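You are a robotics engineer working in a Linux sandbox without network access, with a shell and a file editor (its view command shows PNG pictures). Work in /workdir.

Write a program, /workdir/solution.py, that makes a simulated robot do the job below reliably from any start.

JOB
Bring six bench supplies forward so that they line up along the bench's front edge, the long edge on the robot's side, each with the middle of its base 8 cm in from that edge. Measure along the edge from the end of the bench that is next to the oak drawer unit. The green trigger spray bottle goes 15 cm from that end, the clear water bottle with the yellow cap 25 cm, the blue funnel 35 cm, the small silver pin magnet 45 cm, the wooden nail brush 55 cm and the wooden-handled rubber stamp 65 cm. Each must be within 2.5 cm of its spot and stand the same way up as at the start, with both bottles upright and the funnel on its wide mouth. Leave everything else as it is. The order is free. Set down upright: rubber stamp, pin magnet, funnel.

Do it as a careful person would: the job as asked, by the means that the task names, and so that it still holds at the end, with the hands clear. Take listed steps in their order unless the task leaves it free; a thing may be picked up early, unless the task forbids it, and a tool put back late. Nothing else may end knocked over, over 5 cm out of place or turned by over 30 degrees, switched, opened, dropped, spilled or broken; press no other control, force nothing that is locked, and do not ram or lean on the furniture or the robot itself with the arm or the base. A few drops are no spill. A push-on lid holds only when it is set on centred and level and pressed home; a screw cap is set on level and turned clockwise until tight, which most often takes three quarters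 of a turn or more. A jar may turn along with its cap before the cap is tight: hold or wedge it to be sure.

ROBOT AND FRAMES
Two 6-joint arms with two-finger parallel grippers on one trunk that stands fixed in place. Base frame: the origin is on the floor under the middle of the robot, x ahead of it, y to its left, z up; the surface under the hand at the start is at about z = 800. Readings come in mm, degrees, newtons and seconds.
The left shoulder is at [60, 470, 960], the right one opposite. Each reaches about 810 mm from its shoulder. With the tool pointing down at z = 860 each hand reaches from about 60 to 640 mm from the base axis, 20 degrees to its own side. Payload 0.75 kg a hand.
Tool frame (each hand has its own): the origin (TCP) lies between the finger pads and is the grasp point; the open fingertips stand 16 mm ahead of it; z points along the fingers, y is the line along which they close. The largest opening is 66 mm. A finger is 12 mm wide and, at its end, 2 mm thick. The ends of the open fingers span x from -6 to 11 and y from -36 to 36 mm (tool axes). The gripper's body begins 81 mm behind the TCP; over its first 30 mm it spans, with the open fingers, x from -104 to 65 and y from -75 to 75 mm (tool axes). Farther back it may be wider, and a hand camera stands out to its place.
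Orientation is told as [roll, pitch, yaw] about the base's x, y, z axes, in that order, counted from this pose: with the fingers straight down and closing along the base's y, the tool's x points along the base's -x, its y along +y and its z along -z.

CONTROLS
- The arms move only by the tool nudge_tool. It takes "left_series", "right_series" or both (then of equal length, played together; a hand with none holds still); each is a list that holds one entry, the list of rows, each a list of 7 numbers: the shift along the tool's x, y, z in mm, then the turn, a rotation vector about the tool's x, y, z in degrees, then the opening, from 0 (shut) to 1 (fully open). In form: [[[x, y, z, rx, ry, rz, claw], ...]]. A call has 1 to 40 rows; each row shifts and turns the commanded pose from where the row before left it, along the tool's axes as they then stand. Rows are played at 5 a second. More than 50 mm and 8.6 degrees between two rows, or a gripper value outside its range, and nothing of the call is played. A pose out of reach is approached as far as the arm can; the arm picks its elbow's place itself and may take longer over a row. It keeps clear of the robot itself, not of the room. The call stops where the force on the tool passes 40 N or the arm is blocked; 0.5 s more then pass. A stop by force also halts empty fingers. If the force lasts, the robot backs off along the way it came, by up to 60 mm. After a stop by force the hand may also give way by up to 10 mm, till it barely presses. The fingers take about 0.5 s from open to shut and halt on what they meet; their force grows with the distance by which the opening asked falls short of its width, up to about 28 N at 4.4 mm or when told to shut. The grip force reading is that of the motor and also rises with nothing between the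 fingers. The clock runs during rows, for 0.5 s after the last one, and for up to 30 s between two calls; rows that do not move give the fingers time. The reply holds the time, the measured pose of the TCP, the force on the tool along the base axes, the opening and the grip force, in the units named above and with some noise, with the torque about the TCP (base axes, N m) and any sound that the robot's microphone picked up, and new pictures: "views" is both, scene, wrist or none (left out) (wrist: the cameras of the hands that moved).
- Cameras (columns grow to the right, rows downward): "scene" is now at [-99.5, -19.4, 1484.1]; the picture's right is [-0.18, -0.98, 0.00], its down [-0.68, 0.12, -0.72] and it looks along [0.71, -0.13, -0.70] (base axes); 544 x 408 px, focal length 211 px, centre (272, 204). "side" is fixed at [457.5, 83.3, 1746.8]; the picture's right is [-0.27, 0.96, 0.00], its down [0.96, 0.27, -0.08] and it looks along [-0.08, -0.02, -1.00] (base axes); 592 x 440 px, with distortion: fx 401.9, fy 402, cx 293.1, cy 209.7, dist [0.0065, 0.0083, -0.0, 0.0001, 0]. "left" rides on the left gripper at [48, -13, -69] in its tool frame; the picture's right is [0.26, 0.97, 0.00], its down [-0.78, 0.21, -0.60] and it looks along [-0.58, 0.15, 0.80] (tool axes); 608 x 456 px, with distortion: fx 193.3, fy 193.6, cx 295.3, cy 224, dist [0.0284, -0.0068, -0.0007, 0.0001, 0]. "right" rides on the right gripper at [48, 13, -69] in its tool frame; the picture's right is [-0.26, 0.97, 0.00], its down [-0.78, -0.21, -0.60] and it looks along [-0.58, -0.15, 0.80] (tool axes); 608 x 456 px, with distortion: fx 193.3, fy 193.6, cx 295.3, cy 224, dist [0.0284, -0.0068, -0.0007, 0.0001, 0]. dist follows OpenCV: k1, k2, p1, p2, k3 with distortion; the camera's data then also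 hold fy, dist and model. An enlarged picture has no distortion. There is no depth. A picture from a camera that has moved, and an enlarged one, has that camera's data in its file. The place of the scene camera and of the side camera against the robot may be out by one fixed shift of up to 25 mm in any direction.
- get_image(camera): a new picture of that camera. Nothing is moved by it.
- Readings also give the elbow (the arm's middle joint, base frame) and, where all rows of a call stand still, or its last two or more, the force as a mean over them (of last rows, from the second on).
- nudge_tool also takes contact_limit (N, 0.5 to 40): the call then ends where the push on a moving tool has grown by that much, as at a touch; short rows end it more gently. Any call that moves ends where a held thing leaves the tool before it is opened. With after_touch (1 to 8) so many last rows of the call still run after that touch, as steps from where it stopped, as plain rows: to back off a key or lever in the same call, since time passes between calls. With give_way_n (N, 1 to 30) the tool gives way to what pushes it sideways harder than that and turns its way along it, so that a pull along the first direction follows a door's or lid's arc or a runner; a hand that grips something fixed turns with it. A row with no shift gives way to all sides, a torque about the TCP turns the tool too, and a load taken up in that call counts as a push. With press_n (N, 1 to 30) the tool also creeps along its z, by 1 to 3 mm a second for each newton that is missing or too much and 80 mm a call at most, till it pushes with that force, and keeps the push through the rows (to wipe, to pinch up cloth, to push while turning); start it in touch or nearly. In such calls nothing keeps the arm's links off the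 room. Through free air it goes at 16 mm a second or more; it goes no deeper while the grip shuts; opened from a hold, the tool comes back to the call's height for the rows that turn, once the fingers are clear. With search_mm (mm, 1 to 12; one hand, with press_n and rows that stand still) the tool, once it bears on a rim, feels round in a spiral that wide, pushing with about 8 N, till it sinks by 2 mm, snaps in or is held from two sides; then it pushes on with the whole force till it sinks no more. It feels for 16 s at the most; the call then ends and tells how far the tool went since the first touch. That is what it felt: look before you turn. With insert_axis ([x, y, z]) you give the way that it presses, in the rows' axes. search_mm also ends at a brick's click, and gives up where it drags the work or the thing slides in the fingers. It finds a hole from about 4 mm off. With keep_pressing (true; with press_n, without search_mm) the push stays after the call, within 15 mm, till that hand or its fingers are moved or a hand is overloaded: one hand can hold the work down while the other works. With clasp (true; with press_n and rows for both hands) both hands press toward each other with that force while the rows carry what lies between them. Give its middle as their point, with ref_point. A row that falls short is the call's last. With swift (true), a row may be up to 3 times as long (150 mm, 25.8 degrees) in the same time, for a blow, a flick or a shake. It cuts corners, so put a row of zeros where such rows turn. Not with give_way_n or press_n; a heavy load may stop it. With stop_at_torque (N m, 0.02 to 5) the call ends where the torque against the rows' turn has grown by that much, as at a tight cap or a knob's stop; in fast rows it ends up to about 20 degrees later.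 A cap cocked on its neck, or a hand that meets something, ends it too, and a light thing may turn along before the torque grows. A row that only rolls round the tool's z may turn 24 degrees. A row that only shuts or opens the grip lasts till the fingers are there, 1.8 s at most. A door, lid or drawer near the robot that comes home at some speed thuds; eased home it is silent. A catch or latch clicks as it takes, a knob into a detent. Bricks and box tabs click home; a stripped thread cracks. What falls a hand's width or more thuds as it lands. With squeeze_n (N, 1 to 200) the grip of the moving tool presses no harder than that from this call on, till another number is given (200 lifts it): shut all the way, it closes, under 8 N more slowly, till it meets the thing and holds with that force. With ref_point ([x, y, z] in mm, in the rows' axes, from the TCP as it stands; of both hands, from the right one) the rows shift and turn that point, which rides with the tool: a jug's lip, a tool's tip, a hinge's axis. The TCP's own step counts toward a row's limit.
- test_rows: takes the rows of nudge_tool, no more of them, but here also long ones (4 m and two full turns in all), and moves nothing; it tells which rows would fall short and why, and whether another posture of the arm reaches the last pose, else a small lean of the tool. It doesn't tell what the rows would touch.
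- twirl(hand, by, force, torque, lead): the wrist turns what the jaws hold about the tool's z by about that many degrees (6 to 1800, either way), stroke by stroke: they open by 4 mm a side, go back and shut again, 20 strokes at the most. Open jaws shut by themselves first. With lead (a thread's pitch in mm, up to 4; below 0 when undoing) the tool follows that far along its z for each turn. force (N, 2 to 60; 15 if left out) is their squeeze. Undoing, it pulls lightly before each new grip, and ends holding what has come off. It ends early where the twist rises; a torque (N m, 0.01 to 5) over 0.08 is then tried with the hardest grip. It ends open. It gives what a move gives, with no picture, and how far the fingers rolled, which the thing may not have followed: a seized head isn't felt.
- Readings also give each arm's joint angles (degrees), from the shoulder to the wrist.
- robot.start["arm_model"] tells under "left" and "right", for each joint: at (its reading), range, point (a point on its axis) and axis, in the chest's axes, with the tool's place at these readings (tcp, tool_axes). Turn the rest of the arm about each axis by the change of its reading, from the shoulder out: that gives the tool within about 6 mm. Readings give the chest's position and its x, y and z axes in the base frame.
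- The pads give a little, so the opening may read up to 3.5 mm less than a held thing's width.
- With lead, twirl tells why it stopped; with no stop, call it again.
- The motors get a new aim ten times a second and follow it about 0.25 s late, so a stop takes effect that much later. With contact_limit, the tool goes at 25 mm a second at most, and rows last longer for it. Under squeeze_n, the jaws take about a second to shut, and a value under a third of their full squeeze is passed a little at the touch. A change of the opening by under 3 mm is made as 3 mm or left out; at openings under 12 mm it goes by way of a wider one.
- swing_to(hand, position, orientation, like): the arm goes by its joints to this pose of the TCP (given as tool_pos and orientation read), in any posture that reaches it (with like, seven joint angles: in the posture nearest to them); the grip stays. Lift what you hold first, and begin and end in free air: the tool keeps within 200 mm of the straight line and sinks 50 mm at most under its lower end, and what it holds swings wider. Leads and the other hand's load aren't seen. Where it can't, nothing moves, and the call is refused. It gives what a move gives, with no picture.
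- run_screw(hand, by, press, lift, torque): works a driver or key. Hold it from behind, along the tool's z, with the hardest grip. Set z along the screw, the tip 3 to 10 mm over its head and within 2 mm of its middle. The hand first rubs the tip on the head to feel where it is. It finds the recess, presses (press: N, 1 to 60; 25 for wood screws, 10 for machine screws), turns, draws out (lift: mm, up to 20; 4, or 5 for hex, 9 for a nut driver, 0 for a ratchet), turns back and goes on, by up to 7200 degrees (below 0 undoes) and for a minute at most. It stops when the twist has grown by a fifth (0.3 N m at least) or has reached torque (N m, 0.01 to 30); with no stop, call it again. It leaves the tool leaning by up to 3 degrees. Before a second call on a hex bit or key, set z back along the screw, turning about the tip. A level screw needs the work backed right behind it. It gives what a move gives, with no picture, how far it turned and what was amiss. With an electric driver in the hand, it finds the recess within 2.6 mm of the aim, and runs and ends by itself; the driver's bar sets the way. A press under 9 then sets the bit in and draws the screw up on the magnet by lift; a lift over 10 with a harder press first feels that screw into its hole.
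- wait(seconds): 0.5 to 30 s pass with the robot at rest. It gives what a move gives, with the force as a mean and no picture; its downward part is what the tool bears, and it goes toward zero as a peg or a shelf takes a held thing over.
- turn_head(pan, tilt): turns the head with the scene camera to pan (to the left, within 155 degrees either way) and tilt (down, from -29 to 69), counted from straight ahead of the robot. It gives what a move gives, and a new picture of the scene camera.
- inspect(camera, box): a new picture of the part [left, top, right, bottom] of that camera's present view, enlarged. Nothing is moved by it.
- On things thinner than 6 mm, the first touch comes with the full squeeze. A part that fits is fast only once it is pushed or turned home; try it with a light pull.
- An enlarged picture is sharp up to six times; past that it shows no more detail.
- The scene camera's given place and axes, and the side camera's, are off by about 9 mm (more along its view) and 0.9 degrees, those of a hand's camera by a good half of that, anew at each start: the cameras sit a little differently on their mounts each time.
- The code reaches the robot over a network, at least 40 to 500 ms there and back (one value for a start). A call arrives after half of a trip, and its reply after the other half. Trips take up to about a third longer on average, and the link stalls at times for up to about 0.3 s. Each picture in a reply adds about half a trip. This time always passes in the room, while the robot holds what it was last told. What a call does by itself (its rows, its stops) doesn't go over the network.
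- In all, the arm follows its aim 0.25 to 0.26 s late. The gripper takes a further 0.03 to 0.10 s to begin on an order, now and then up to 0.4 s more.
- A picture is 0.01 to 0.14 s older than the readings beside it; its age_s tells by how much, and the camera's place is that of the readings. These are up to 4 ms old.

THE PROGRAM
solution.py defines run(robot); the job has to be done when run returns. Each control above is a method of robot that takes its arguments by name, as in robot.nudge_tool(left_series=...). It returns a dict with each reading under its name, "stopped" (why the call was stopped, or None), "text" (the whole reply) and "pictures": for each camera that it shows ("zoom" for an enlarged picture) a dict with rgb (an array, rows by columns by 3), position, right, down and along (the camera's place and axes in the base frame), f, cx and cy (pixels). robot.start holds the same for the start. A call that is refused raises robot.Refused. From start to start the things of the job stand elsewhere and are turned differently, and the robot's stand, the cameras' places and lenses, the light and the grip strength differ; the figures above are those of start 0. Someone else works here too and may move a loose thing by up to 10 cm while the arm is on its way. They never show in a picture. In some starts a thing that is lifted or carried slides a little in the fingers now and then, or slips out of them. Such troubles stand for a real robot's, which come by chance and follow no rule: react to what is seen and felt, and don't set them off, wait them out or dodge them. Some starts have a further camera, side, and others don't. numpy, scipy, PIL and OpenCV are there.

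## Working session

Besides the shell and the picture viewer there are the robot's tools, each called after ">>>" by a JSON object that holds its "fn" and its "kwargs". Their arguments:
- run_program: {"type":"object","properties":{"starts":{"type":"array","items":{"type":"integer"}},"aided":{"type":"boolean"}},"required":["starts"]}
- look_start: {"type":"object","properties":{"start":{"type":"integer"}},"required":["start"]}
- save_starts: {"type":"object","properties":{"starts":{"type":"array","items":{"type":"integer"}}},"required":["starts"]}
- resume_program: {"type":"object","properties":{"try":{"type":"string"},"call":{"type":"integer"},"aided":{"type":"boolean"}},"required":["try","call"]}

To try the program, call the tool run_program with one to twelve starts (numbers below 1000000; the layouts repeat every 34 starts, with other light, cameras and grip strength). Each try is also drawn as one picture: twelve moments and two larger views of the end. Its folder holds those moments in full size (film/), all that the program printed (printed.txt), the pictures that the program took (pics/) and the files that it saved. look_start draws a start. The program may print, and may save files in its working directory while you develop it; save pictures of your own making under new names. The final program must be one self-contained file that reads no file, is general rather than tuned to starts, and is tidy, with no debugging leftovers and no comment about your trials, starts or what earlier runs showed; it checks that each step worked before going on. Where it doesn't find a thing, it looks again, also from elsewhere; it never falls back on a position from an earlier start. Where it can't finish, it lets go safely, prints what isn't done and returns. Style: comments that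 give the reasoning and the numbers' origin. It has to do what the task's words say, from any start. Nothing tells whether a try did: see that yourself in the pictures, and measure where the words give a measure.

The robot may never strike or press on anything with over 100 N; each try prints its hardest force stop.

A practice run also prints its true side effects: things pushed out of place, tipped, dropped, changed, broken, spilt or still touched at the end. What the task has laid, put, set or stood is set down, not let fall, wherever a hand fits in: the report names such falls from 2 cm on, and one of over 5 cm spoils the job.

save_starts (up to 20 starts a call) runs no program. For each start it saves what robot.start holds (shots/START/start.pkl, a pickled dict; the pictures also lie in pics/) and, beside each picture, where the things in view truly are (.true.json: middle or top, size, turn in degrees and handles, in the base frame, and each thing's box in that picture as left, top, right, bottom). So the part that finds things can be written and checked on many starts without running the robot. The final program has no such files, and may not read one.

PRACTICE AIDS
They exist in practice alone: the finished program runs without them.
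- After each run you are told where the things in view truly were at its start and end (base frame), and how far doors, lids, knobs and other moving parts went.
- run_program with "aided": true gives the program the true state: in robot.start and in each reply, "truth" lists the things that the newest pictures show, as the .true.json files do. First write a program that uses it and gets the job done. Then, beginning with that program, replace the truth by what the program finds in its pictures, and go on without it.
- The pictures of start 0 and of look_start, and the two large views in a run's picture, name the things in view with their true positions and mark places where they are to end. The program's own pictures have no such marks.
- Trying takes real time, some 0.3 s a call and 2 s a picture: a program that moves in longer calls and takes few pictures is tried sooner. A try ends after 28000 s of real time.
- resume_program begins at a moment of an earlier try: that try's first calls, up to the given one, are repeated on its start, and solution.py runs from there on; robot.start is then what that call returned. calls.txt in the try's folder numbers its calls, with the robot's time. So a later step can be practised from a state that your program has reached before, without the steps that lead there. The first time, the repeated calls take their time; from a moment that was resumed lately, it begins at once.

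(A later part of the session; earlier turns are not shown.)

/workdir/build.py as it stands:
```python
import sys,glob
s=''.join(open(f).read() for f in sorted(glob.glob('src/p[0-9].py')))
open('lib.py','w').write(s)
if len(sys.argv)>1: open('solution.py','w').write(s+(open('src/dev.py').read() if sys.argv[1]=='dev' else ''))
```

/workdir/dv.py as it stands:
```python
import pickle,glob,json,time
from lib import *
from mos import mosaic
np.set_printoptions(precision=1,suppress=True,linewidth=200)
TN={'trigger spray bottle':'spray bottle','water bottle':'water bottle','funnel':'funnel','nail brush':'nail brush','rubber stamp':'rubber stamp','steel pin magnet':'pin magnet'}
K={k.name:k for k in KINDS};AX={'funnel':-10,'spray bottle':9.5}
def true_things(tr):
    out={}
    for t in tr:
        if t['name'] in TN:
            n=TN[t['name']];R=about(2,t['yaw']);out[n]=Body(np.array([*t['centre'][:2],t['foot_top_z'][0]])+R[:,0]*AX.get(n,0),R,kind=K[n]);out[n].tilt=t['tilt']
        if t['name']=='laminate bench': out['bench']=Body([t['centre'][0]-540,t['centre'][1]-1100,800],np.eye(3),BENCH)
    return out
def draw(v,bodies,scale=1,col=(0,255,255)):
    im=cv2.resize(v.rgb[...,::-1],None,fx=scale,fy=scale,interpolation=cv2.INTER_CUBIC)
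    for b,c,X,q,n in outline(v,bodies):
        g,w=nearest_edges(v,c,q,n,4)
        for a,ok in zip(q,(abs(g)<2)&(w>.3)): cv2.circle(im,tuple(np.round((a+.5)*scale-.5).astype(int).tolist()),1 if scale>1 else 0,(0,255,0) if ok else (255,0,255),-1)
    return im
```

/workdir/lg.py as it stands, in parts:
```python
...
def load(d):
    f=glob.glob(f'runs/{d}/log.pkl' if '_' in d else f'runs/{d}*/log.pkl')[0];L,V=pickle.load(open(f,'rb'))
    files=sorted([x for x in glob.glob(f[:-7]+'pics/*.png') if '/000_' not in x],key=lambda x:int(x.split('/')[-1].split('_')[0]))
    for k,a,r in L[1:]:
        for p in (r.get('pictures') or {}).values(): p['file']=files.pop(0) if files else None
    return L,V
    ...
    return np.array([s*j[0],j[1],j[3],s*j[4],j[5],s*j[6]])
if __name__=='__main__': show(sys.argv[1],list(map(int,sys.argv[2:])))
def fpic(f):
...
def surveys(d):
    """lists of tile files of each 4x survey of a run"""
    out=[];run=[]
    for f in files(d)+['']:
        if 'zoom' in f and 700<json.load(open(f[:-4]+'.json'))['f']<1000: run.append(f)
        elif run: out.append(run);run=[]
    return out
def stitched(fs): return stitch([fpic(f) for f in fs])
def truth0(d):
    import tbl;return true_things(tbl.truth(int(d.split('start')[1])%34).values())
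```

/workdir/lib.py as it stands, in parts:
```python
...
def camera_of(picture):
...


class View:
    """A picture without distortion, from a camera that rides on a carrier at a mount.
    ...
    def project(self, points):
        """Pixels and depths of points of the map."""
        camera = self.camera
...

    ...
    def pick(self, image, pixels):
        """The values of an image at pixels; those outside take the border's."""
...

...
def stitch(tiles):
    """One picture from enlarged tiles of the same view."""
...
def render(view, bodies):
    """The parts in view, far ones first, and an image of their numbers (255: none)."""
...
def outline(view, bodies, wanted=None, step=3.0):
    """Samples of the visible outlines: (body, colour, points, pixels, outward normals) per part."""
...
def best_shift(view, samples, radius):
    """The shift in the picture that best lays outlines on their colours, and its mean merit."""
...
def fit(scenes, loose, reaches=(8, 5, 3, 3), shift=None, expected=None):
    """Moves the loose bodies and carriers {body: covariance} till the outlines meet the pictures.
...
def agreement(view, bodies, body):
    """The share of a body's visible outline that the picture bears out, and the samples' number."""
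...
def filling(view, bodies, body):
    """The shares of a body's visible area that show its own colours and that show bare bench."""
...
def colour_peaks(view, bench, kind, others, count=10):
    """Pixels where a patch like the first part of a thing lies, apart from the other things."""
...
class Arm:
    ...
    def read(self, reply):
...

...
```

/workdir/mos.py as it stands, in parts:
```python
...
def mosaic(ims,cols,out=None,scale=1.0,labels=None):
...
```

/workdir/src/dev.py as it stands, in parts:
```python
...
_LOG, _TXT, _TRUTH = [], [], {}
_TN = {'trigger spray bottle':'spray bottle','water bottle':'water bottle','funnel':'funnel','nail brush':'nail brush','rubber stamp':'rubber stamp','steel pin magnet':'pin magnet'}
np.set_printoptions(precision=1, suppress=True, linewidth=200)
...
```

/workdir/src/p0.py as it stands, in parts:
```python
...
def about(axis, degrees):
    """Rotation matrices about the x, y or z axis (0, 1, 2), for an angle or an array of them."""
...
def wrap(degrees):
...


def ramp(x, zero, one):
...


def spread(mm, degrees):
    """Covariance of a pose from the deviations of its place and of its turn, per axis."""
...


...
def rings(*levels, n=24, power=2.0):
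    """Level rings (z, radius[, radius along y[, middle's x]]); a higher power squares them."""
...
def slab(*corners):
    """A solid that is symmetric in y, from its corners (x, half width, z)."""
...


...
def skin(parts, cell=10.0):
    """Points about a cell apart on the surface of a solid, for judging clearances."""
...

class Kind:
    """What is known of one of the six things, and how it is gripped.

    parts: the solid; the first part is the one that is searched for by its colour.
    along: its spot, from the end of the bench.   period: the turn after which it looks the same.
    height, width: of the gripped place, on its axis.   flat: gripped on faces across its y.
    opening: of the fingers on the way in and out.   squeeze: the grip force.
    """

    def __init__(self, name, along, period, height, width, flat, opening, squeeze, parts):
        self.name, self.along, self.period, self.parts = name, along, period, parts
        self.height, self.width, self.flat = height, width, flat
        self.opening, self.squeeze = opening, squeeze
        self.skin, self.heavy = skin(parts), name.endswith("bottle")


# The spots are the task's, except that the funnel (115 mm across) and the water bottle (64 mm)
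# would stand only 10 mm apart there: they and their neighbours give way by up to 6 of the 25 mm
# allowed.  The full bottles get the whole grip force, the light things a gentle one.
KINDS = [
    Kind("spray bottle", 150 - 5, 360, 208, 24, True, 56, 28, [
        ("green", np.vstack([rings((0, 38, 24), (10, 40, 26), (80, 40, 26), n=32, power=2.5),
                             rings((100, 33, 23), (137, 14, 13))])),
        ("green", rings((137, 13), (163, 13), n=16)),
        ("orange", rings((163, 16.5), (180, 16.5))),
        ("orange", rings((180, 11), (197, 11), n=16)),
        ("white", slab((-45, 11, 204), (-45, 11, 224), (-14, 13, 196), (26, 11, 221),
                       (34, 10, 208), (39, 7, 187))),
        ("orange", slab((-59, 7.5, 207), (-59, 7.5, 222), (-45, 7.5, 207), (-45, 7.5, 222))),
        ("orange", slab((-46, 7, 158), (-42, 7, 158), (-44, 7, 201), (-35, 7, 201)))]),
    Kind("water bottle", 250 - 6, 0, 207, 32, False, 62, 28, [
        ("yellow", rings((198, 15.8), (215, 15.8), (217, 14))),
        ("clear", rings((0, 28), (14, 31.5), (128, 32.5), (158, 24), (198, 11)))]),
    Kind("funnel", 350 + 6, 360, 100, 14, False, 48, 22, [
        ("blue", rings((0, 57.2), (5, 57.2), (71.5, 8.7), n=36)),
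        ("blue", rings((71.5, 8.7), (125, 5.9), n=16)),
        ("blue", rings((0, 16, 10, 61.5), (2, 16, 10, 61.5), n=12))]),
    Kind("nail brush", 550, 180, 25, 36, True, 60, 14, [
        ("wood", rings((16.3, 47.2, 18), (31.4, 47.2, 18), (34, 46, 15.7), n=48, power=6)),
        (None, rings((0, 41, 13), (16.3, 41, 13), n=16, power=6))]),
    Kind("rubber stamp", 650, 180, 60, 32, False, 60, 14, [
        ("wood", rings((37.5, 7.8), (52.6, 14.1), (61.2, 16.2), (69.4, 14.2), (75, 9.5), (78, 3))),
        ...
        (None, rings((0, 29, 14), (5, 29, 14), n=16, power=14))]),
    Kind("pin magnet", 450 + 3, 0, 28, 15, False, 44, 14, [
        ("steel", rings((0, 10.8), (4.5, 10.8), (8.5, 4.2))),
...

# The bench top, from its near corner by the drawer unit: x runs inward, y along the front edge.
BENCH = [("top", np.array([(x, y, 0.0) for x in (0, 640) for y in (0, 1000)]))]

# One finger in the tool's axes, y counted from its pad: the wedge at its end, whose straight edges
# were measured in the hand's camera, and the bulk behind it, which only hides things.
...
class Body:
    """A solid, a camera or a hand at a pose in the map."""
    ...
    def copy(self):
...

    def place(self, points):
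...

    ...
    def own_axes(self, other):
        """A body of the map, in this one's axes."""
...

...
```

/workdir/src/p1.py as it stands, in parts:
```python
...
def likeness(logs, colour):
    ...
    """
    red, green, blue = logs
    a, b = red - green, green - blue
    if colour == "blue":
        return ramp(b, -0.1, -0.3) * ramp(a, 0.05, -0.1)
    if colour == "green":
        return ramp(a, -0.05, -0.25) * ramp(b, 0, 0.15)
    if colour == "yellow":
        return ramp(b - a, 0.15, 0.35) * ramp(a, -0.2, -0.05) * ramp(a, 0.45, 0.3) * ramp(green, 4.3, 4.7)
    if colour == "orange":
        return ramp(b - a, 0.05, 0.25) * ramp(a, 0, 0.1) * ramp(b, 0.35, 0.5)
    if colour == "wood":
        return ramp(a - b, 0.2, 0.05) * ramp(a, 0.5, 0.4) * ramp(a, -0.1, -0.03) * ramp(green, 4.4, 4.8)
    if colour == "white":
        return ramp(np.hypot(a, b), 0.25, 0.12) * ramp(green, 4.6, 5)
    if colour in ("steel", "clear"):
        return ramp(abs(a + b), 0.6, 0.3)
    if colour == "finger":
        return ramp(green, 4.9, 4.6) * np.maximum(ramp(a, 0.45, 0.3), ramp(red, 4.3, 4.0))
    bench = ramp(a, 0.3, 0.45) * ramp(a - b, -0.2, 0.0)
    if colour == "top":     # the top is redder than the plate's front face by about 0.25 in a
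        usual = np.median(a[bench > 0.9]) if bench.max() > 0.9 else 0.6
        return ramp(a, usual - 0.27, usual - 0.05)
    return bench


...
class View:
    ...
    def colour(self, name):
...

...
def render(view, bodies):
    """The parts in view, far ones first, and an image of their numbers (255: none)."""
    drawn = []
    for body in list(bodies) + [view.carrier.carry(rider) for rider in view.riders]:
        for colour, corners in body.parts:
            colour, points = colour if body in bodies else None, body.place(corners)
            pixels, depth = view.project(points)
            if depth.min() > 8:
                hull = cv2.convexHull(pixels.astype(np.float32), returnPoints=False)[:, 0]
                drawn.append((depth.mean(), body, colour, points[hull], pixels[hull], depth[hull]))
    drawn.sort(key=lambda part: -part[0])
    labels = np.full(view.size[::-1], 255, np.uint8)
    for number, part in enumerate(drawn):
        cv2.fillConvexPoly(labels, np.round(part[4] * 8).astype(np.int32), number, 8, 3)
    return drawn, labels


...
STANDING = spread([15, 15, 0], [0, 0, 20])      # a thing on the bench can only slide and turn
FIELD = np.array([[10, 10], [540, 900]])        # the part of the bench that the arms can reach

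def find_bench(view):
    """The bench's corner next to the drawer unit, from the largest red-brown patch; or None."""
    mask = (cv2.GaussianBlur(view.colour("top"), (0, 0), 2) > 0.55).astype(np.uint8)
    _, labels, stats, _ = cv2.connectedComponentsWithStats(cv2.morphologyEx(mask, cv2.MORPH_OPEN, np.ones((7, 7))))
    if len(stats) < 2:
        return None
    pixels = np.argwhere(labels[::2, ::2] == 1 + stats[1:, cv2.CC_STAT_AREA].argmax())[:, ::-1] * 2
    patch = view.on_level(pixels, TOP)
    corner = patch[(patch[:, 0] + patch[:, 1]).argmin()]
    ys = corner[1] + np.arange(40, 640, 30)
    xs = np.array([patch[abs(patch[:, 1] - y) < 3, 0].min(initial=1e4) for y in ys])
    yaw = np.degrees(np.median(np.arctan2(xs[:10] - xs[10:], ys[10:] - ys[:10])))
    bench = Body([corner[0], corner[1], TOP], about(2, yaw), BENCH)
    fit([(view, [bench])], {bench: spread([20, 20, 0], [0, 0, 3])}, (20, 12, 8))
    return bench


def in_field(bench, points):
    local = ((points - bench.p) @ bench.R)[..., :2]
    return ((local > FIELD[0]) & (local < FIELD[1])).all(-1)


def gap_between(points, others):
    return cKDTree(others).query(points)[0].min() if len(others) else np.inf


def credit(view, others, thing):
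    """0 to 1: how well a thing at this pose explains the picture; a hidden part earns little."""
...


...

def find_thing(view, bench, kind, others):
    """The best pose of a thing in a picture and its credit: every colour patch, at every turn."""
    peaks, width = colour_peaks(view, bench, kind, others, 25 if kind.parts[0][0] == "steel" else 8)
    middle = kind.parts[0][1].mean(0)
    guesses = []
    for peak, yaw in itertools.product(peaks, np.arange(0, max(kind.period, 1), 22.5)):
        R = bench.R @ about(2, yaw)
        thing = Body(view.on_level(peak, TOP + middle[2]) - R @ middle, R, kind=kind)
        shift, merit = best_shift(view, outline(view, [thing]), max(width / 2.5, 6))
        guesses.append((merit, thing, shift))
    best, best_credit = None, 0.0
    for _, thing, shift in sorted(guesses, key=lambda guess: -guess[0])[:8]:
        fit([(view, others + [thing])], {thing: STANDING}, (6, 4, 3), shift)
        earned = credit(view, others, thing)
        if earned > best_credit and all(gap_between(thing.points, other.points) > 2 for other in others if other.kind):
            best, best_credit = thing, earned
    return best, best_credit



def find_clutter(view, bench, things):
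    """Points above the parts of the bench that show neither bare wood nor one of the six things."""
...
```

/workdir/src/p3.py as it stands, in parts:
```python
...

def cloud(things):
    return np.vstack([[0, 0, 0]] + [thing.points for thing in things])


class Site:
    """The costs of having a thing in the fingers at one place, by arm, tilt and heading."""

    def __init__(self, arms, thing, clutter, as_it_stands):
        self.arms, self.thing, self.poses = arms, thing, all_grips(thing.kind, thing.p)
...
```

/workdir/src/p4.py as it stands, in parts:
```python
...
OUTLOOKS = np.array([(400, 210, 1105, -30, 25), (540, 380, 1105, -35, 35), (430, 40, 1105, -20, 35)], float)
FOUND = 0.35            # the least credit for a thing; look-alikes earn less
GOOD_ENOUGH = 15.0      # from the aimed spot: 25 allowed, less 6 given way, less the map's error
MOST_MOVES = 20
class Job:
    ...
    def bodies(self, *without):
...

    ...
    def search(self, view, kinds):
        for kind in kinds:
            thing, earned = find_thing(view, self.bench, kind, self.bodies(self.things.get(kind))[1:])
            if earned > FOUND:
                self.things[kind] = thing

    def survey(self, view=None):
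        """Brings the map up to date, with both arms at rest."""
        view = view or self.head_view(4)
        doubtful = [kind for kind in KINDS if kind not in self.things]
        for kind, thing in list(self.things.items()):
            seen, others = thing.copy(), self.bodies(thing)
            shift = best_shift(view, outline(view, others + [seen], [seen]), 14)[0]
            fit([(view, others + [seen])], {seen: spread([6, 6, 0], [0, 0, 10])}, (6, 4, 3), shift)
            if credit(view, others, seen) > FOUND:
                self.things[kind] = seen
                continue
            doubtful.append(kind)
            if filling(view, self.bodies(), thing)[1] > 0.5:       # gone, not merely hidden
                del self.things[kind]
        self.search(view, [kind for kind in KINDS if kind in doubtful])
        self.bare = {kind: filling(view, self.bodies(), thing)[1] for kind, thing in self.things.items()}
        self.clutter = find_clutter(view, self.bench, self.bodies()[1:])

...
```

View /workdir/v/a.png

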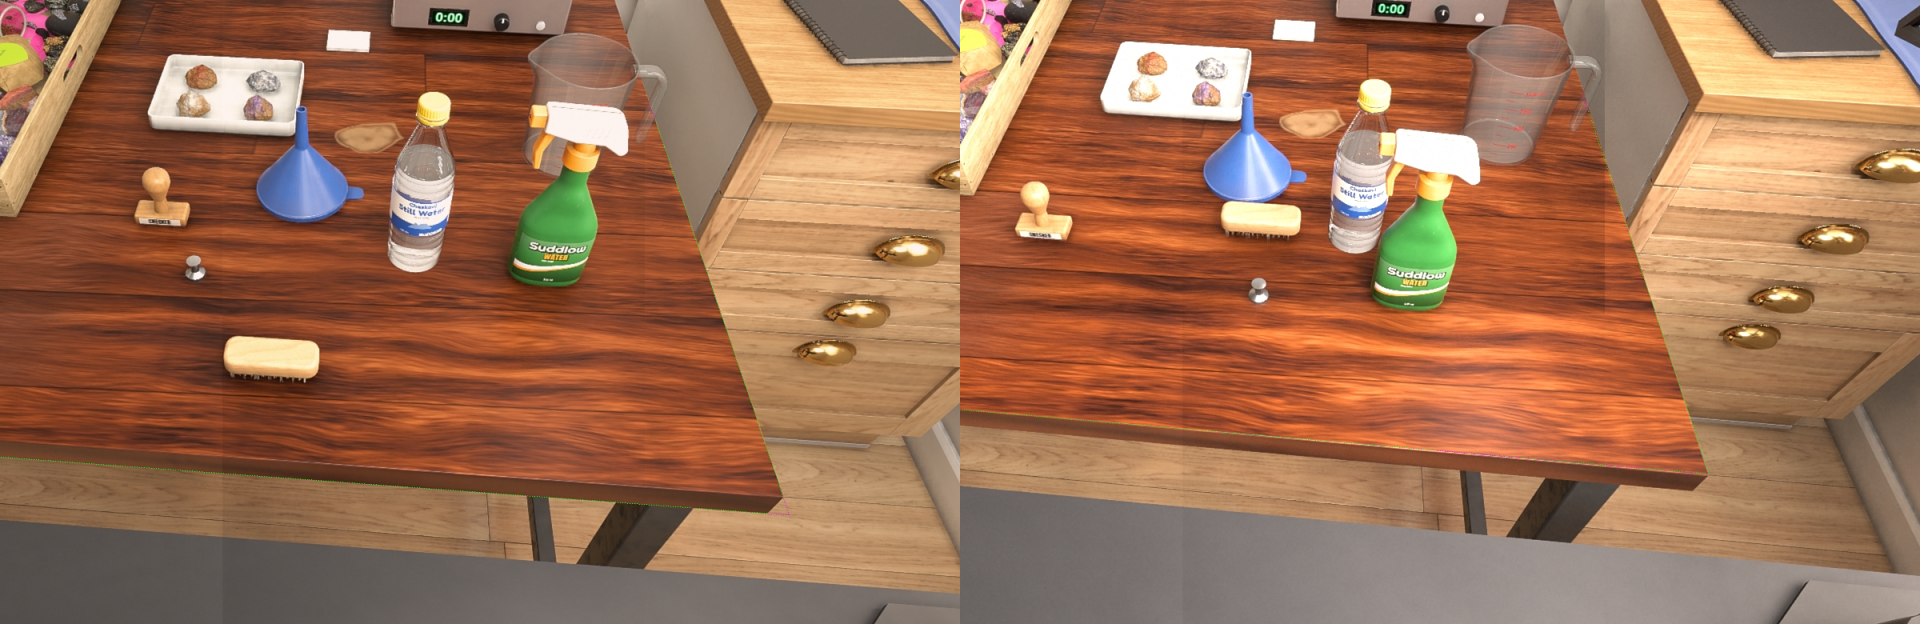

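```bash
cd /workdir && cat > t8.py <<'EOF'
from lg import *
import os
def firsts():
    seen=set()
    for d in sorted(os.listdir('runs')):
        S=surveys(d)
        if not S or d[:3] in('003','004') : continue
        s=int(d.split('start')[1])
        if s in seen: continue
        seen.add(s)
        if d[:3]=='005':
            L=pickle.load(open(f'runs/{d}/log.pkl','rb'));yield d,stitch([r['pictures']['zoom'] for t,c,r in L if t=='tile']),truth0(d)
        else: yield d,stitched(S[0]),truth0(d)
def aligned(p,T):
    """view whose camera is fitted to the true things"""
    v=View(p,camera_of(p));B=[t for n,t in T.items() if n!='bench']
    sh,_=best_shift(v,outline(v,B),45);fit([(v,B)],{v.carrier:spread(15,.8)},(10,8,6,4,3,3),sh);return v,B
if __name__=='__main__':
  for d,p,T in firsts():
    v,B=aligned(p,T);dr,lab=render(v,B);a=v.logs[0]-v.logs[1];b=v.logs[1]-v.logs[2];o=[]
    for n in('water bottle','nail brush','rubber stamp','pin magnet'):
        m=np.isin(lab,[i for i,x in enumerate(dr) if x[1] is T[n] and x[2]==T[n].parts[0][0]]);m=cv2.erode(m.astype(np.uint8),np.ones((3,3)))>0
        ot=[x for x in B if x is not T[n]]
        o.append('%s a%s b%s g%d ag%.2f f%.2f'%(n[:3],(np.percentile(a[m],[15,85])*100).astype(int),(np.percentile(b[m],[15,85])*100).astype(int),np.exp(np.median(v.logs[1][m]))-10,agreement(v,B,T[n])[0],filling(v,B,T[n])[0]))
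    bn=T['bench'];pr=[]
    X=bn.place(np.array([[0,y,z] for z in np.arange(10,-44,-2.) for y in range(30,600,2)]));q,_=v.project(X);l=v.pick(a,q).reshape(27,-1).mean(1);dd=l[:-2]-l[2:]
    print(d[9:],' '.join(o).replace('[ ','[').replace('  ',' '),'edges',8-2*dd[:12].argmax(),8-2*(12+dd[12:].argmax()),(100*l[[0,12,26]]).astype(int))
EOF
python3 t8.py
```

```text
10 wat a[0 12] b[24 77] g242 ag0.86 f0.76 nai a[11 26] b[26 35] g201 ag0.96 f0.97 rub a[17 31] b[28 43] g164 ag0.95 f0.94 pin a[2 25] b[0 8] g147 ag0.77 f0.81 edges 2 -34 [65 39 26]
19 wat a[0 9] b[17 60] g249 ag0.76 f0.45 nai a[7 27] b[25 38] g220 ag0.94 f0.98 rub a[15 32] b[28 46] g172 ag0.97 f0.96 pin a[2 30] b[0 14] g162 ag0.72 f0.76 edges 2 -34 [65 44 26]
23 wat a[-3 5] b[7 56] g254 ag0.58 f0.26 nai a[-1 18] b[14 29] g245 ag0.95 f0.99 rub a[4 24] b[18 38] g200 ag0.96 f0.97 pin a[-2 9] b[-2 2] g145 ag0.81 f0.95 edges 2 -34 [62 37 20]
3 wat a[0 7] b[26 83] g253 ag0.87 f0.78 nai a[3 22] b[27 36] g236 ag0.93 f0.99 rub a[11 28] b[28 44] g180 ag0.97 f0.96 pin a[0 12] b[0 5] g180 ag0.74 f0.91 edges 2 -34 [60 35 19]
8 wat a[0 14] b[29 87] g253 ag0.89 f0.84 nai a[11 27] b[30 38] g216 ag0.95 f0.97 rub a[16 32] b[26 47] g161 ag0.76 f0.94 pin a[1 20] b[0 11] g180 ag0.76 f0.82 edges 2 -34 [61 37 26]
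0 wat a[1 10] b[15 52] g229 ag0.73 f0.30 nai a[8 28] b[25 37] g205 ag0.93 f0.98 rub a[20 36] b[32 48] g160 ag0.96 f0.94 pin a[6 32] b[3 14] g149 ag0.72 f0.78 edges 2 -36 [70 51 30]
1 wat a[3 17] b[23 81] g241 ag0.80 f0.59 nai a[7 28] b[24 39] g229 ag0.95 f0.99 rub a[21 35] b[29 50] g159 ag0.94 f0.93 pin a[4 16] b[2 10] g160 ag0.72 f0.87 edges 2 -34 [63 46 25]
22 wat a[0 5] b[9 56] g254 ag0.74 f0.31 nai a[0 23] b[18 37] g250 ag0.92 f0.99 rub a[3 29] b[19 44] g216 ag0.97 f0.97 pin a[1 16] b[0 9] g162 ag0.78 f0.89 edges 2 -34 [63 49 25]
5 wat a[0 11] b[13 64] g238 ag0.79 f0.42 nai a[2 25] b[18 34] g219 ag0.94 f0.99 rub a[18 33] b[26 46] g153 ag0.94 f0.92 pin a[1 13] b[0 4] g193 ag0.79 f0.95 edges 2 -36 [58 39 23]
```

```bash
cd /workdir && python3 - <<'EOF'
s=open('src/p1.py').read()
s=s.replace('''        return ramp(b - a, 0.15, 0.35) * ramp(a, -0.2, -0.05) * ramp(a, 0.45, 0.3) * ramp(green, 4.3, 4.7)''',
'''        pale = 1 - 0.75 * ramp(green, 5.35, 5.55)       # overexposure washes the colour out
        return ramp((b - a) / pale, 0.15, 0.35) * ramp(a, -0.2, -0.05) * ramp(a, 0.45, 0.3) * ramp(green, 4.3, 4.7)''')
s=s.replace('''ramp(a, 0.5, 0.4) * ramp(a, -0.1, -0.03) * ramp(green, 4.4, 4.8)''','''ramp(a, 0.5, 0.4) * ramp(a, -0.1, -0.03) * ramp(b, 0.05, 0.14) * ramp(green, 4.2, 4.7)''')
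s=s.replace('''    if colour == "top":     # the top is redder than the plate's front face by about 0.25 in a
        usual = np.median(a[bench > 0.9]) if bench.max() > 0.9 else 0.6
        return ramp(a, usual - 0.27, usual - 0.05)''','''    if colour == "top":     # a falls by about 0.2 to the plate's front face, and again to the floor
        usual = np.median(a[bench > 0.9]) if bench.max() > 0.9 else 0.6
        return ramp(a, usual - 0.36, usual - 0.02)''')
s=s.replace('''    fit([(view, [bench])], {bench: spread([20, 20, 0], [0, 0, 3])}, (20, 12, 8))
    return bench''','''    fit([(view, [bench])], {bench: spread([20, 20, 0], [0, 0, 3])}, (20, 12, 8))
    # The line found may be either edge of the plate's front face: lay both on the picture at once.
    shifts, edges = np.arange(-30, 31.0), [(0, y, z) for y in range(30, 600, 3) for z in (0, -PLATE)]
    level = np.array([view.pick(view.colour("top"), view.project(bench.place(np.add(edges, (x, 0, 0))))[0]).mean()
                      for x in shifts])
    bench.p += bench.R[:, 0] * shifts[3:-3][(level[6:] - level[:-6]).argmax()]
    fit([(view, [bench])], {bench: spread([5, 5, 0], [0, 0, 1])}, (6, 4))
    return bench''')
s=s.replace('''        if earned > best_credit and all(gap_between(thing.points, other.points) > 2 for other in others if other.kind):''',
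'''        if earned > best_credit and gap_between(thing.points, cloud(others)) > 3:''')
s=s.replace('''def gap_between(points, others):
    return cKDTree(others).query(points)[0].min() if len(others) else np.inf
''','''def cloud(things):
    """The surface points of things, and one far below the bench so that there is always one."""
    return np.vstack([[0, 0, 0]] + [thing.points for thing in things])


def gap_between(points, others):
    return cKDTree(others).query(points)[0].min()
''')
s+='''

def find_things(view, bench, kinds, known):
    """{kind: thing} for those found.  A second round knows which things hide or touch which."""
    found = {}
    for kind in 2 * list(kinds):
        others = list(known) + [thing for thing in found.values() if thing.kind is not kind]
        before = credit(view, others, found[kind]) if kind in found else 0
        if before < 0.8:
            thing, earned = find_thing(view, bench, kind, others)
            if earned > max(FOUND, before):
                found[kind] = thing
    return found
'''
s=s.replace('''FIELD = np.array(''','''FOUND = 0.35            # the least credit for a thing; look-alikes earn less
FIELD = np.array(''')
open('src/p1.py','w').write(s)
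s=open('src/p3.py').read()
s=s.replace('''def cloud(things):
    return np.vstack([[0, 0, 0]] + [thing.points for thing in things])


''','')
open('src/p3.py','w').write(s)
s=open('src/p0.py').read()
s=s.replace('''for y in (0, 1000)]))]
''','''for y in (0, 1000)]))]
PLATE = 36.0            # its thickness
''')
i=s.index('    Kind("nail brush"');j=s.index('    Kind("rubber stamp"');k=s.index('    Kind("pin magnet"')
s=s[:i]+s[j:k]+s[i:j]+s[k:]
open('src/p0.py','w').write(s)
s=open('src/p4.py').read()
s=s.replace('''FOUND = 0.35            # the least credit for a thing; look-alikes earn less
''','')
s=s.replace('''        for kind in kinds:
            thing, earned = find_thing(view, self.bench, kind, self.bodies(self.things.get(kind))[1:])
            if earned > FOUND:
                self.things[kind] = thing
''','''        known = [thing for kind, thing in self.things.items() if kind not in kinds]
        self.things.update(find_things(view, self.bench, kinds, known))
''')
open('src/p4.py','w').write(s)
EOF
python3 build.py dev
cat > t9.py <<'EOF'
from t8 import *
def one(d,p,T,false=True):
    t0=time.time();cam=camera_of(p);v=View(p,cam);b=find_bench(v);th=find_things(v,b,KINDS,[]);B=list(th.values())
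    fit([(v,[b]+B)],{cam:spread(15,.7),**{t:spread([30,30,0],[0,0,20]) for t in [b]+B}},(8,6,4,3,3));t1=time.time()-t0;o=[]
    for k in KINDS:
        t=th.get(k)
        if not t: o.append(k.name[:3]+' MISSING');continue
        e=(b.own_axes(t).p-(T[k.name].p-T['bench'].p))[:2]
        o.append('%s %d,%d c%d'%(k.name[:3],*e.round(),100*credit(v,[x for x in B if x is not t],t))+(' f%d'%(100*find_thing(v,b,k,B)[1]) if false else '')+(' YAW%d'%wrap(t.yaw-T[k.name].yaw) if k.period and abs(wrap((t.yaw-T[k.name].yaw)*360/k.period))>20 else ''))
    print(d[9:],'%.1fs'%t1,'b%.2f'%agreement(v,[b]+B,b)[0],'|'.join(o),flush=True)
if __name__=='__main__':
    for d,p,T in firsts():
        if len(sys.argv)<2 or d[:3]>=sys.argv[1]: one(d,p,T)
EOF
python3 t9.py
```

```text
10 1.9s b0.92 spr 2,0 c89 f0|wat 1,0 c86 f14|fun 1,0 c94 f0|rub 1,1 c79 f27|nai 1,0 c95 f51|pin 6,4 c51 f32
19 2.1s b0.82 spr 1,1 c79 f0|wat -1,0 c85 f17|fun -3,-2 c91 f0|rub -1,-1 c93 f23|nai 0,0 c89 f61|pin -10,-1 c14 f38
23 2.2s b0.92 spr -1,0 c71 f0|wat -1,-1 c77 f11|fun -2,-2 c96 f0|rub -1,0 c73 f20|nai -1,-1 c93 f58|pin 0,0 c82 f32
3 2.2s b0.94 spr 2,2 c77 f0|wat 2,2 c88 f10|fun 1,1 c91 f0 YAW87|rub 0,2 c81 f28|nai 1,1 c90 f65|pin 0,2 c70 f38
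8 1.9s b0.91 spr 1,1 c85 f0|wat 1,1 c90 f8|fun 1,1 c88 f0 YAW-150|rub 7,5 c31 f19|nai 1,1 c93 f64|pin 1,1 c78 f38
0 1.8s b0.78 spr 2,2 c77 f0|wat 2,2 c84 f20|fun 2,2 c91 f0|rub 1,2 c95 f27|nai 1,2 c92 f56|pin 9,4 c49 f39
1 2.6s b0.87 spr 0,0 c84 f0|wat 0,0 c84 f11|fun -1,0 c88 f0|rub 0,0 c94 f34|nai 0,1 c91 f53|pin 0,1 c72 f39
22 2.9s b0.90 spr 1,0 c73 f0|wat 2,-1 c84 f22|fun 4,1 c88 f0 YAW94|rub 3,3 c87 f29|nai 2,1 c91 f49|pin 1,1 c82 f38
5 2.4s b0.84 spr 4,2 c82 f0|wat 2,2 c87 f12|fun 1,2 c90 f0|rub -1,1 c83 f28|nai 1,2 c92 f60|pin 1,2 c72 f31
```

```bash
cd /workdir && cat > t10.py <<'EOF'
from t8 import *
def crop(v,B,t,r=45,s=4):
    q=v.project(t.p+[0,0,t.kind.height/2])[0].round().astype(int);im=draw(v,B,s);x,y=(q*s);return im[max(y-r*s,0):y+r*s,max(x-r*s,0):x+r*s]
if __name__=='__main__':
  ims=[];lab=[]
  for d,p,T in firsts():
    s=int(d.split('start')[1])
    if s not in(10,19,0,8): continue
    v=View(p,camera_of(p));b=find_bench(v);th=find_things(v,b,KINDS,[]);B=list(th.values())
    k=K['rubber stamp' if s==8 else 'pin magnet'];ims.append(crop(v,B,th[k]));lab.append(s)
    k=K['pin magnet' if s in(10,0) else 'nail brush'];f,c=find_thing(v,b,k,B);ims.append(crop(v,B+[f],f,*( (45,4) if s in(10,0) else (90,2))));lab.append('false %.2f'%c)
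  mosaic(ims,4,'v/a.png',1,lab)
EOF
python3 t10.py
```

```text
(no output)
```

View /workdir/v/a.png

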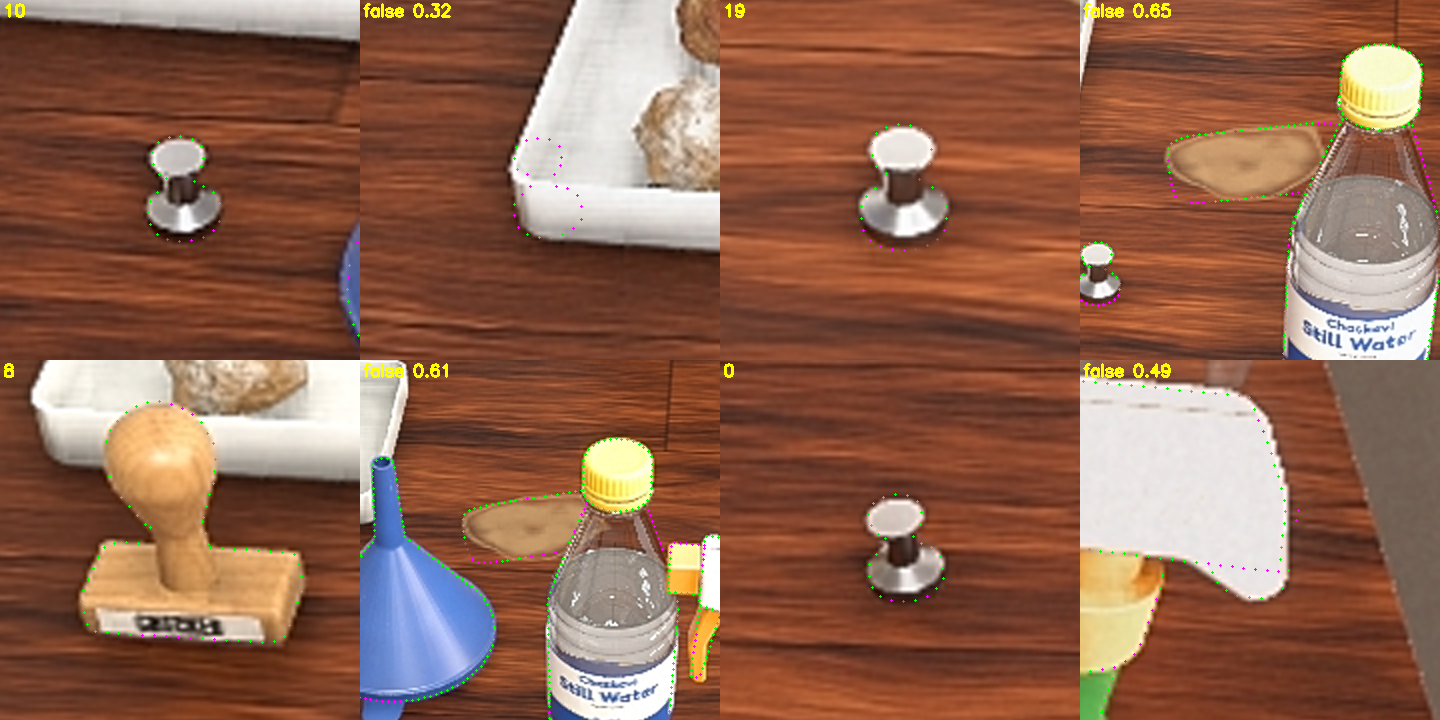

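```bash
cd /workdir && python3 - <<'EOF'
s=open('src/p0.py').read()
s=s.replace('''BENCH = [("top", np.array([(x, y, 0.0) for x in (0, 640) for y in (0, 1000)]))]''',
'''# It comes in squares along those two edges, so that a camera above it sees some of them whole.
BENCH = [("top", np.array([(x + i, y + j, 0.0) for i in (0, 160) for j in (0, 160)]))
         for x in range(0, 640, 160) for y in range(0, 960, 160) if x * y == 0]''')
i=s.index('class Kind:');j=s.index('# The bench top, from')
s=s[:i]+'''class Kind:
    """What is known of one of the six things, and how it is gripped.

    parts: the solid; the first part is searched for by its colour, a part with none only hides.
    along: its spot, from the end of the bench.   period: the turn after which it looks the same.
    height, width: of the gripped place, on its axis.   flat: gripped on the faces across its y.
    least: the credit that a find needs, between what the thing and what look-alikes earn.
    """

    def __init__(self, name, along, period, height, width, parts, flat=False, heavy=False, least=0.5):
        self.name, self.along, self.period, self.height, self.width = name, along, period, height, width
        self.parts, self.flat, self.heavy, self.least = parts, flat, heavy, least
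        self.skin = skin(parts)
        self.opening = min(width + 30, 62)      # 12 to 15 mm of play for each finger
        self.squeeze = 28 if heavy else 20      # a full bottle needs the whole grip force


# The spots are the task's, except that the funnel (115 mm across) and the water bottle (64 mm)
# would stand only 10 mm apart there: they and their neighbours give way by up to 6 of the 25 mm
# allowed.  The spray bottle is held by its head, well behind the trigger, and the magnet so high
# that the fingertips stay above its wider base.
KINDS = [
    Kind("spray bottle", along=150 - 5, period=360, height=208, width=25, flat=True, heavy=True, parts=[
        ("green", np.vstack([rings((0, 38, 24), (10, 40, 26), (80, 40, 26), n=32, power=2.5),
                             rings((100, 33, 23), (137, 14, 13))])),
        ("green", rings((137, 13), (163, 13), n=16)),
        ("orange", rings((163, 16.5), (180, 16.5))),
        ("orange", rings((180, 11), (197, 11), n=16)),
        ("white", slab((-45, 11, 204), (-45, 11, 224), (-14, 13, 196), (20, 12, 198), (26, 11, 221), (34, 10, 208))),
        ("white", slab((18, 11, 199), (34, 10, 208), (39, 7, 187), (33, 7, 186))),
        ("orange", slab((-59, 7.5, 207), (-59, 7.5, 222), (-45, 7.5, 207), (-45, 7.5, 222))),
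        ("orange", slab((-46, 7, 158), (-42, 7, 158), (-44, 7, 201), (-35, 7, 201)))]),
    Kind("water bottle", along=250 - 6, period=0, height=207, width=32, heavy=True, parts=[
        ("yellow", rings((198, 15.8), (215, 15.8), (217, 14))),
        ("clear", rings((0, 28), (14, 31.5), (128, 32.5), (158, 24), (198, 11)))]),
    Kind("funnel", along=350 + 6, period=360, height=100, width=15, parts=[
        ("blue", rings((0, 57.2), (5, 57.2), (71.5, 8.7), n=36)),
        ("blue", rings((71.5, 8.7), (125, 5.9), n=16)),
        ("blue", rings((0, 16, 10, 61.5), (2, 16, 10, 61.5), n=12))]),
    Kind("rubber stamp", along=650, period=180, height=60, width=32, parts=[
        ("wood", rings((37.5, 7.8), (52.6, 14.1), (61.2, 16.2), (69.4, 14.2), (75, 9.5), (78, 3))),
        ("wood", rings((15, 7.8), (37.5, 7.8), n=16)),
        ("wood", rings((5, 31, 15.5), (15, 31, 15.5), n=48, power=14)),
        (None, rings((0, 29, 14), (5, 29, 14), n=16, power=14))]),
    Kind("nail brush", along=550, period=180, height=25, width=36, flat=True, least=0.72, parts=[
        ("wood", rings((16.3, 47.2, 18), (31.4, 47.2, 18), (34, 46, 15.7), n=48, power=6)),
        (None, rings((0, 41, 13), (16.3, 41, 13), n=16, power=6))]),
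    Kind("pin magnet", along=450 + 3, period=0, height=28, width=15, parts=[
        ("steel", rings((3, 10.8), (4.5, 10.8), (8.5, 4.2))),
        ("steel", rings((22.5, 6.5), (24, 7.5), (26, 7.5))),
        (None, rings((0, 10), (3, 10))),        # its upright sides mirror the bench
        (None, rings((8.5, 4), (22.5, 4), n=12))]),
]

'''+s[j:]
open('src/p0.py','w').write(s)
s=open('src/p1.py').read()
s=s.replace("drawn.append((depth.mean(), body,","drawn.append((np.inf if colour == \"top\" else depth.mean(), body,")
s=s.replace('''FOUND = 0.35            # the least credit for a thing; look-alikes earn less
''','')
s=s.replace("if earned > max(FOUND, before):","if earned > max(kind.least, before):")
s=s.replace('''def find_thing(view, bench, kind, others):''','''def best_turn(view, others, thing):
    """Turns a thing on its spot till its outline is best borne out; a hidden tab costs nothing."""
    def merit(R):
        turned = Body(thing.p, R, kind=thing.kind)
        return sum((view.pick(view.colour(colour), at - 2 * out) - view.pick(view.colour(colour), at + 2 * out) - 0.4).sum()
                   for _, colour, _, at, out in outline(view, others + [turned], [turned], 1.0))
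    thing.R = max(about(2, np.arange(0, max(thing.kind.period, 1), 12)) @ thing.R, key=merit)


def find_thing(view, bench, kind, others):''')
s=s.replace('''            best, best_credit = thing, earned
    return best, best_credit''','''            best, best_credit = thing, earned
    if best:
        best_turn(view, others, best)
        fit([(view, others + [best])], {best: STANDING}, (4, 3))
        best_credit = credit(view, others, best)
    return best, best_credit''')
open('src/p1.py','w').write(s)
s=open('src/p4.py').read()
s=s.replace("if credit(view, others, seen) > FOUND:","if credit(view, others, seen) > 0.45:")
open('src/p4.py','w').write(s)
EOF
python3 build.py dev; python3 t9.py
```

```text
10 2.0s b0.92 spr 1,0 c85 f0|wat 0,-1 c86 f13|fun 1,0 c96 f0|rub 0,0 c79 f27|nai 1,-1 c94 f51|pin 1,0 c87 f32
19 2.3s b0.82 spr 1,2 c76 f0|wat 0,1 c85 f18|fun -1,0 c92 f0|rub 0,0 c93 f23|nai 0,1 c88 f61|pin -2,0 c92 f40
23 2.6s b0.92 spr -3,0 c69 f0|wat -2,-1 c78 f11|fun -2,-2 c96 f0|rub -1,-1 c73 f24|nai -1,-1 c93 f57|pin -1,-1 c81 f31
3 3.0s b0.94 spr 2,2 c73 f0|wat 1,1 c87 f10|fun 1,1 c93 f0 YAW115|rub 0,1 c81 f27|nai 0,1 c92 f64|pin 0,1 c86 f45
8 2.3s b0.92 spr 1,1 c83 f0|wat 1,0 c90 f8|fun 1,0 c92 f0|rub 0,0 c87 f20|nai 0,1 c94 f63|pin 0,0 c89 f43
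0 2.3s b0.82 spr 0,0 c74 f0|wat 0,0 c83 f20|fun 0,0 c94 f0|rub 0,0 c95 f26|nai 0,0 c92 f58|pin 0,0 c90 f40
1 3.5s b0.84 spr -1,0 c80 f0|wat -1,-1 c85 f10|fun -1,-2 c92 f0|rub -1,-1 c95 f34|nai 0,0 c92 f53|pin -1,0 c89 f51
22 4.1s b0.89 spr 1,0 c64 f0|wat MISSING|fun 5,1 c85 f0 YAW-69|rub 4,5 c86 f28|nai 3,1 c90 f49|pin 1,2 c86 f42
5 3.0s b0.85 spr 1,1 c80 f0|wat 0,1 c88 f12|fun 0,0 c93 f0|rub -1,-1 c83 f27|nai 0,1 c93 f60|pin 0,1 c77 f25
```

```bash
cd /workdir && cat > t11.py <<'EOF'
from t10 import *
ims=[];lab=[]
for d,p,T in firsts():
    s=int(d.split('start')[1])
    if s not in(3,22): continue
    v=View(p,camera_of(p));b=find_bench(v);th=find_things(v,b,KINDS,[]);B=list(th.values())
    ims.append(crop(v,B,th[K['funnel']],120,2));lab.append(s)
    t=th[K['spray bottle']];u=t.copy();u.p=u.p+[0,0,80];ims.append(crop(v,B,u,80,3));lab.append(s)
    k=K['water bottle'];ot=[x for x in B if x.kind is not k][:1];print(colour_peaks(v,b,k,ot,8),find_thing(v,b,k,ot)[1],v.project(T[k.name].p+[0,0,208])[0])
mosaic(ims,4,'v/a.png',1,lab)
EOF
python3 t11.py
```

```text
(array([[614.5,  88.5],
       [442.5, 242.5],
       [386.5, 240.5],
       [218.5, 222.5],
       [164.5, 156.5],
       [130.5,   0.5],
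       [148.5,  48.5],
       [188.5,  44.5]]), np.float64(28.431239887056105)) 0.6847188888878504 [601.5 100.8]
(array([[764.5, 120.5],
       [658.5, 272.5],
       [596.5, 266.5],
       [344.5, 240.5],
       [260.5, 194.5],
       [134.5, 178.5],
       [374.5, 280.5],
       [294.5, 132.5]]), np.float64(31.1798970728944)) 0.48778101280845626 [772.6 138.5]
```

View /workdir/v/a.png

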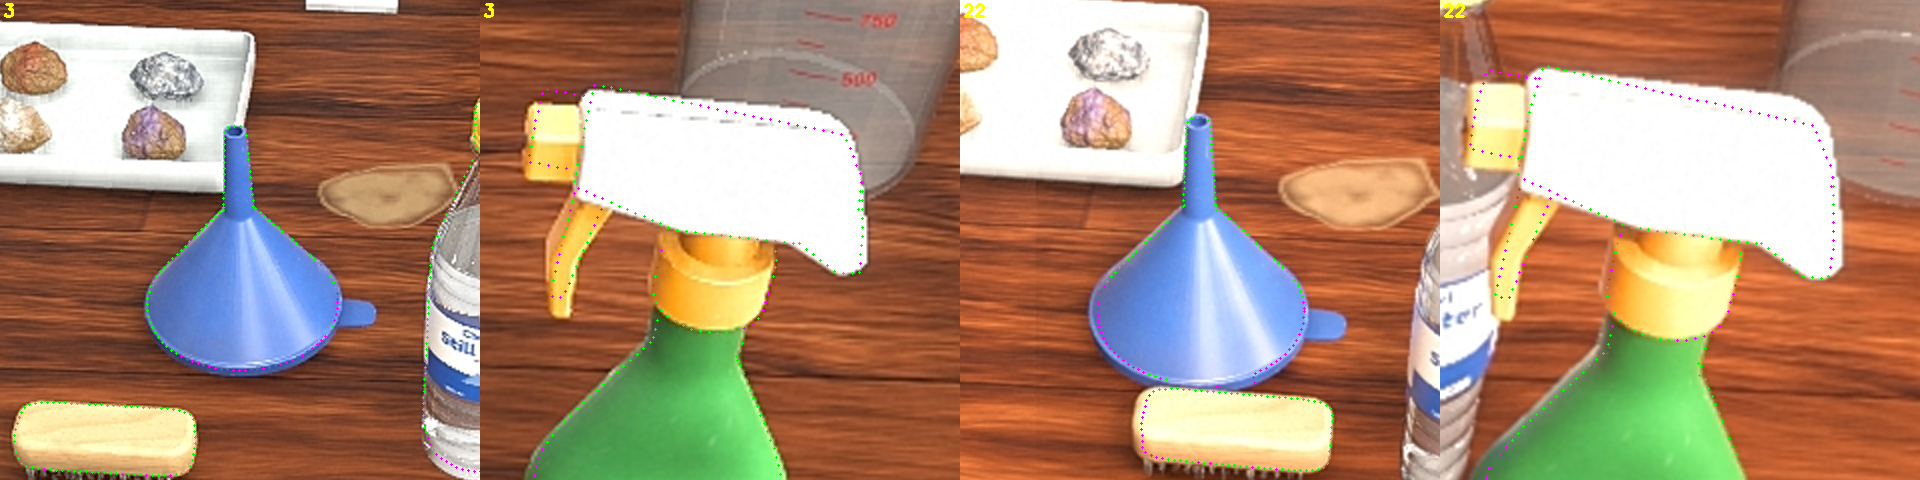

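```bash
cd /workdir && cat > t12.py <<'EOF'
from t8 import *
ims=[]
for d,p,T in firsts():
    s=int(d.split('start')[1])
    if s not in(3,19): continue
    v,B=aligned(p,T);t=T['spray bottle']
    xs=np.arange(-70,50,.2);zs=np.arange(250,140,-.2);X,Z=np.meshgrid(xs,zs)
    side=np.sign(t.own_axes(v.camera).p[1])
    q=v.project(t.place(np.stack([X,0*X+side*11.5,Z],-1)))[0].astype(np.float32)
    im=cv2.remap(v.rgb[...,::-1],q,None,cv2.INTER_CUBIC).copy()
    for x in range(-60,50,10): cv2.line(im,((x+70)*5,0),((x+70)*5,550),(255,0,0),1);cv2.putText(im,str(x),((x+70)*5,12),0,.4,(0,255,255),1)
    for z in range(150,250,10): cv2.line(im,(0,(250-z)*5),(600,(250-z)*5),(255,0,0),1);cv2.putText(im,str(z),(0,(250-z)*5),0,.4,(0,255,255),1)
    ims.append(im);print(t.own_axes(v.camera).p)
mosaic(ims,2,'v/a.png')
EOF
python3 t12.py
```

```text
[-111.5 -582.3  673.7]
[-137.5 -563.1  661.5]
```

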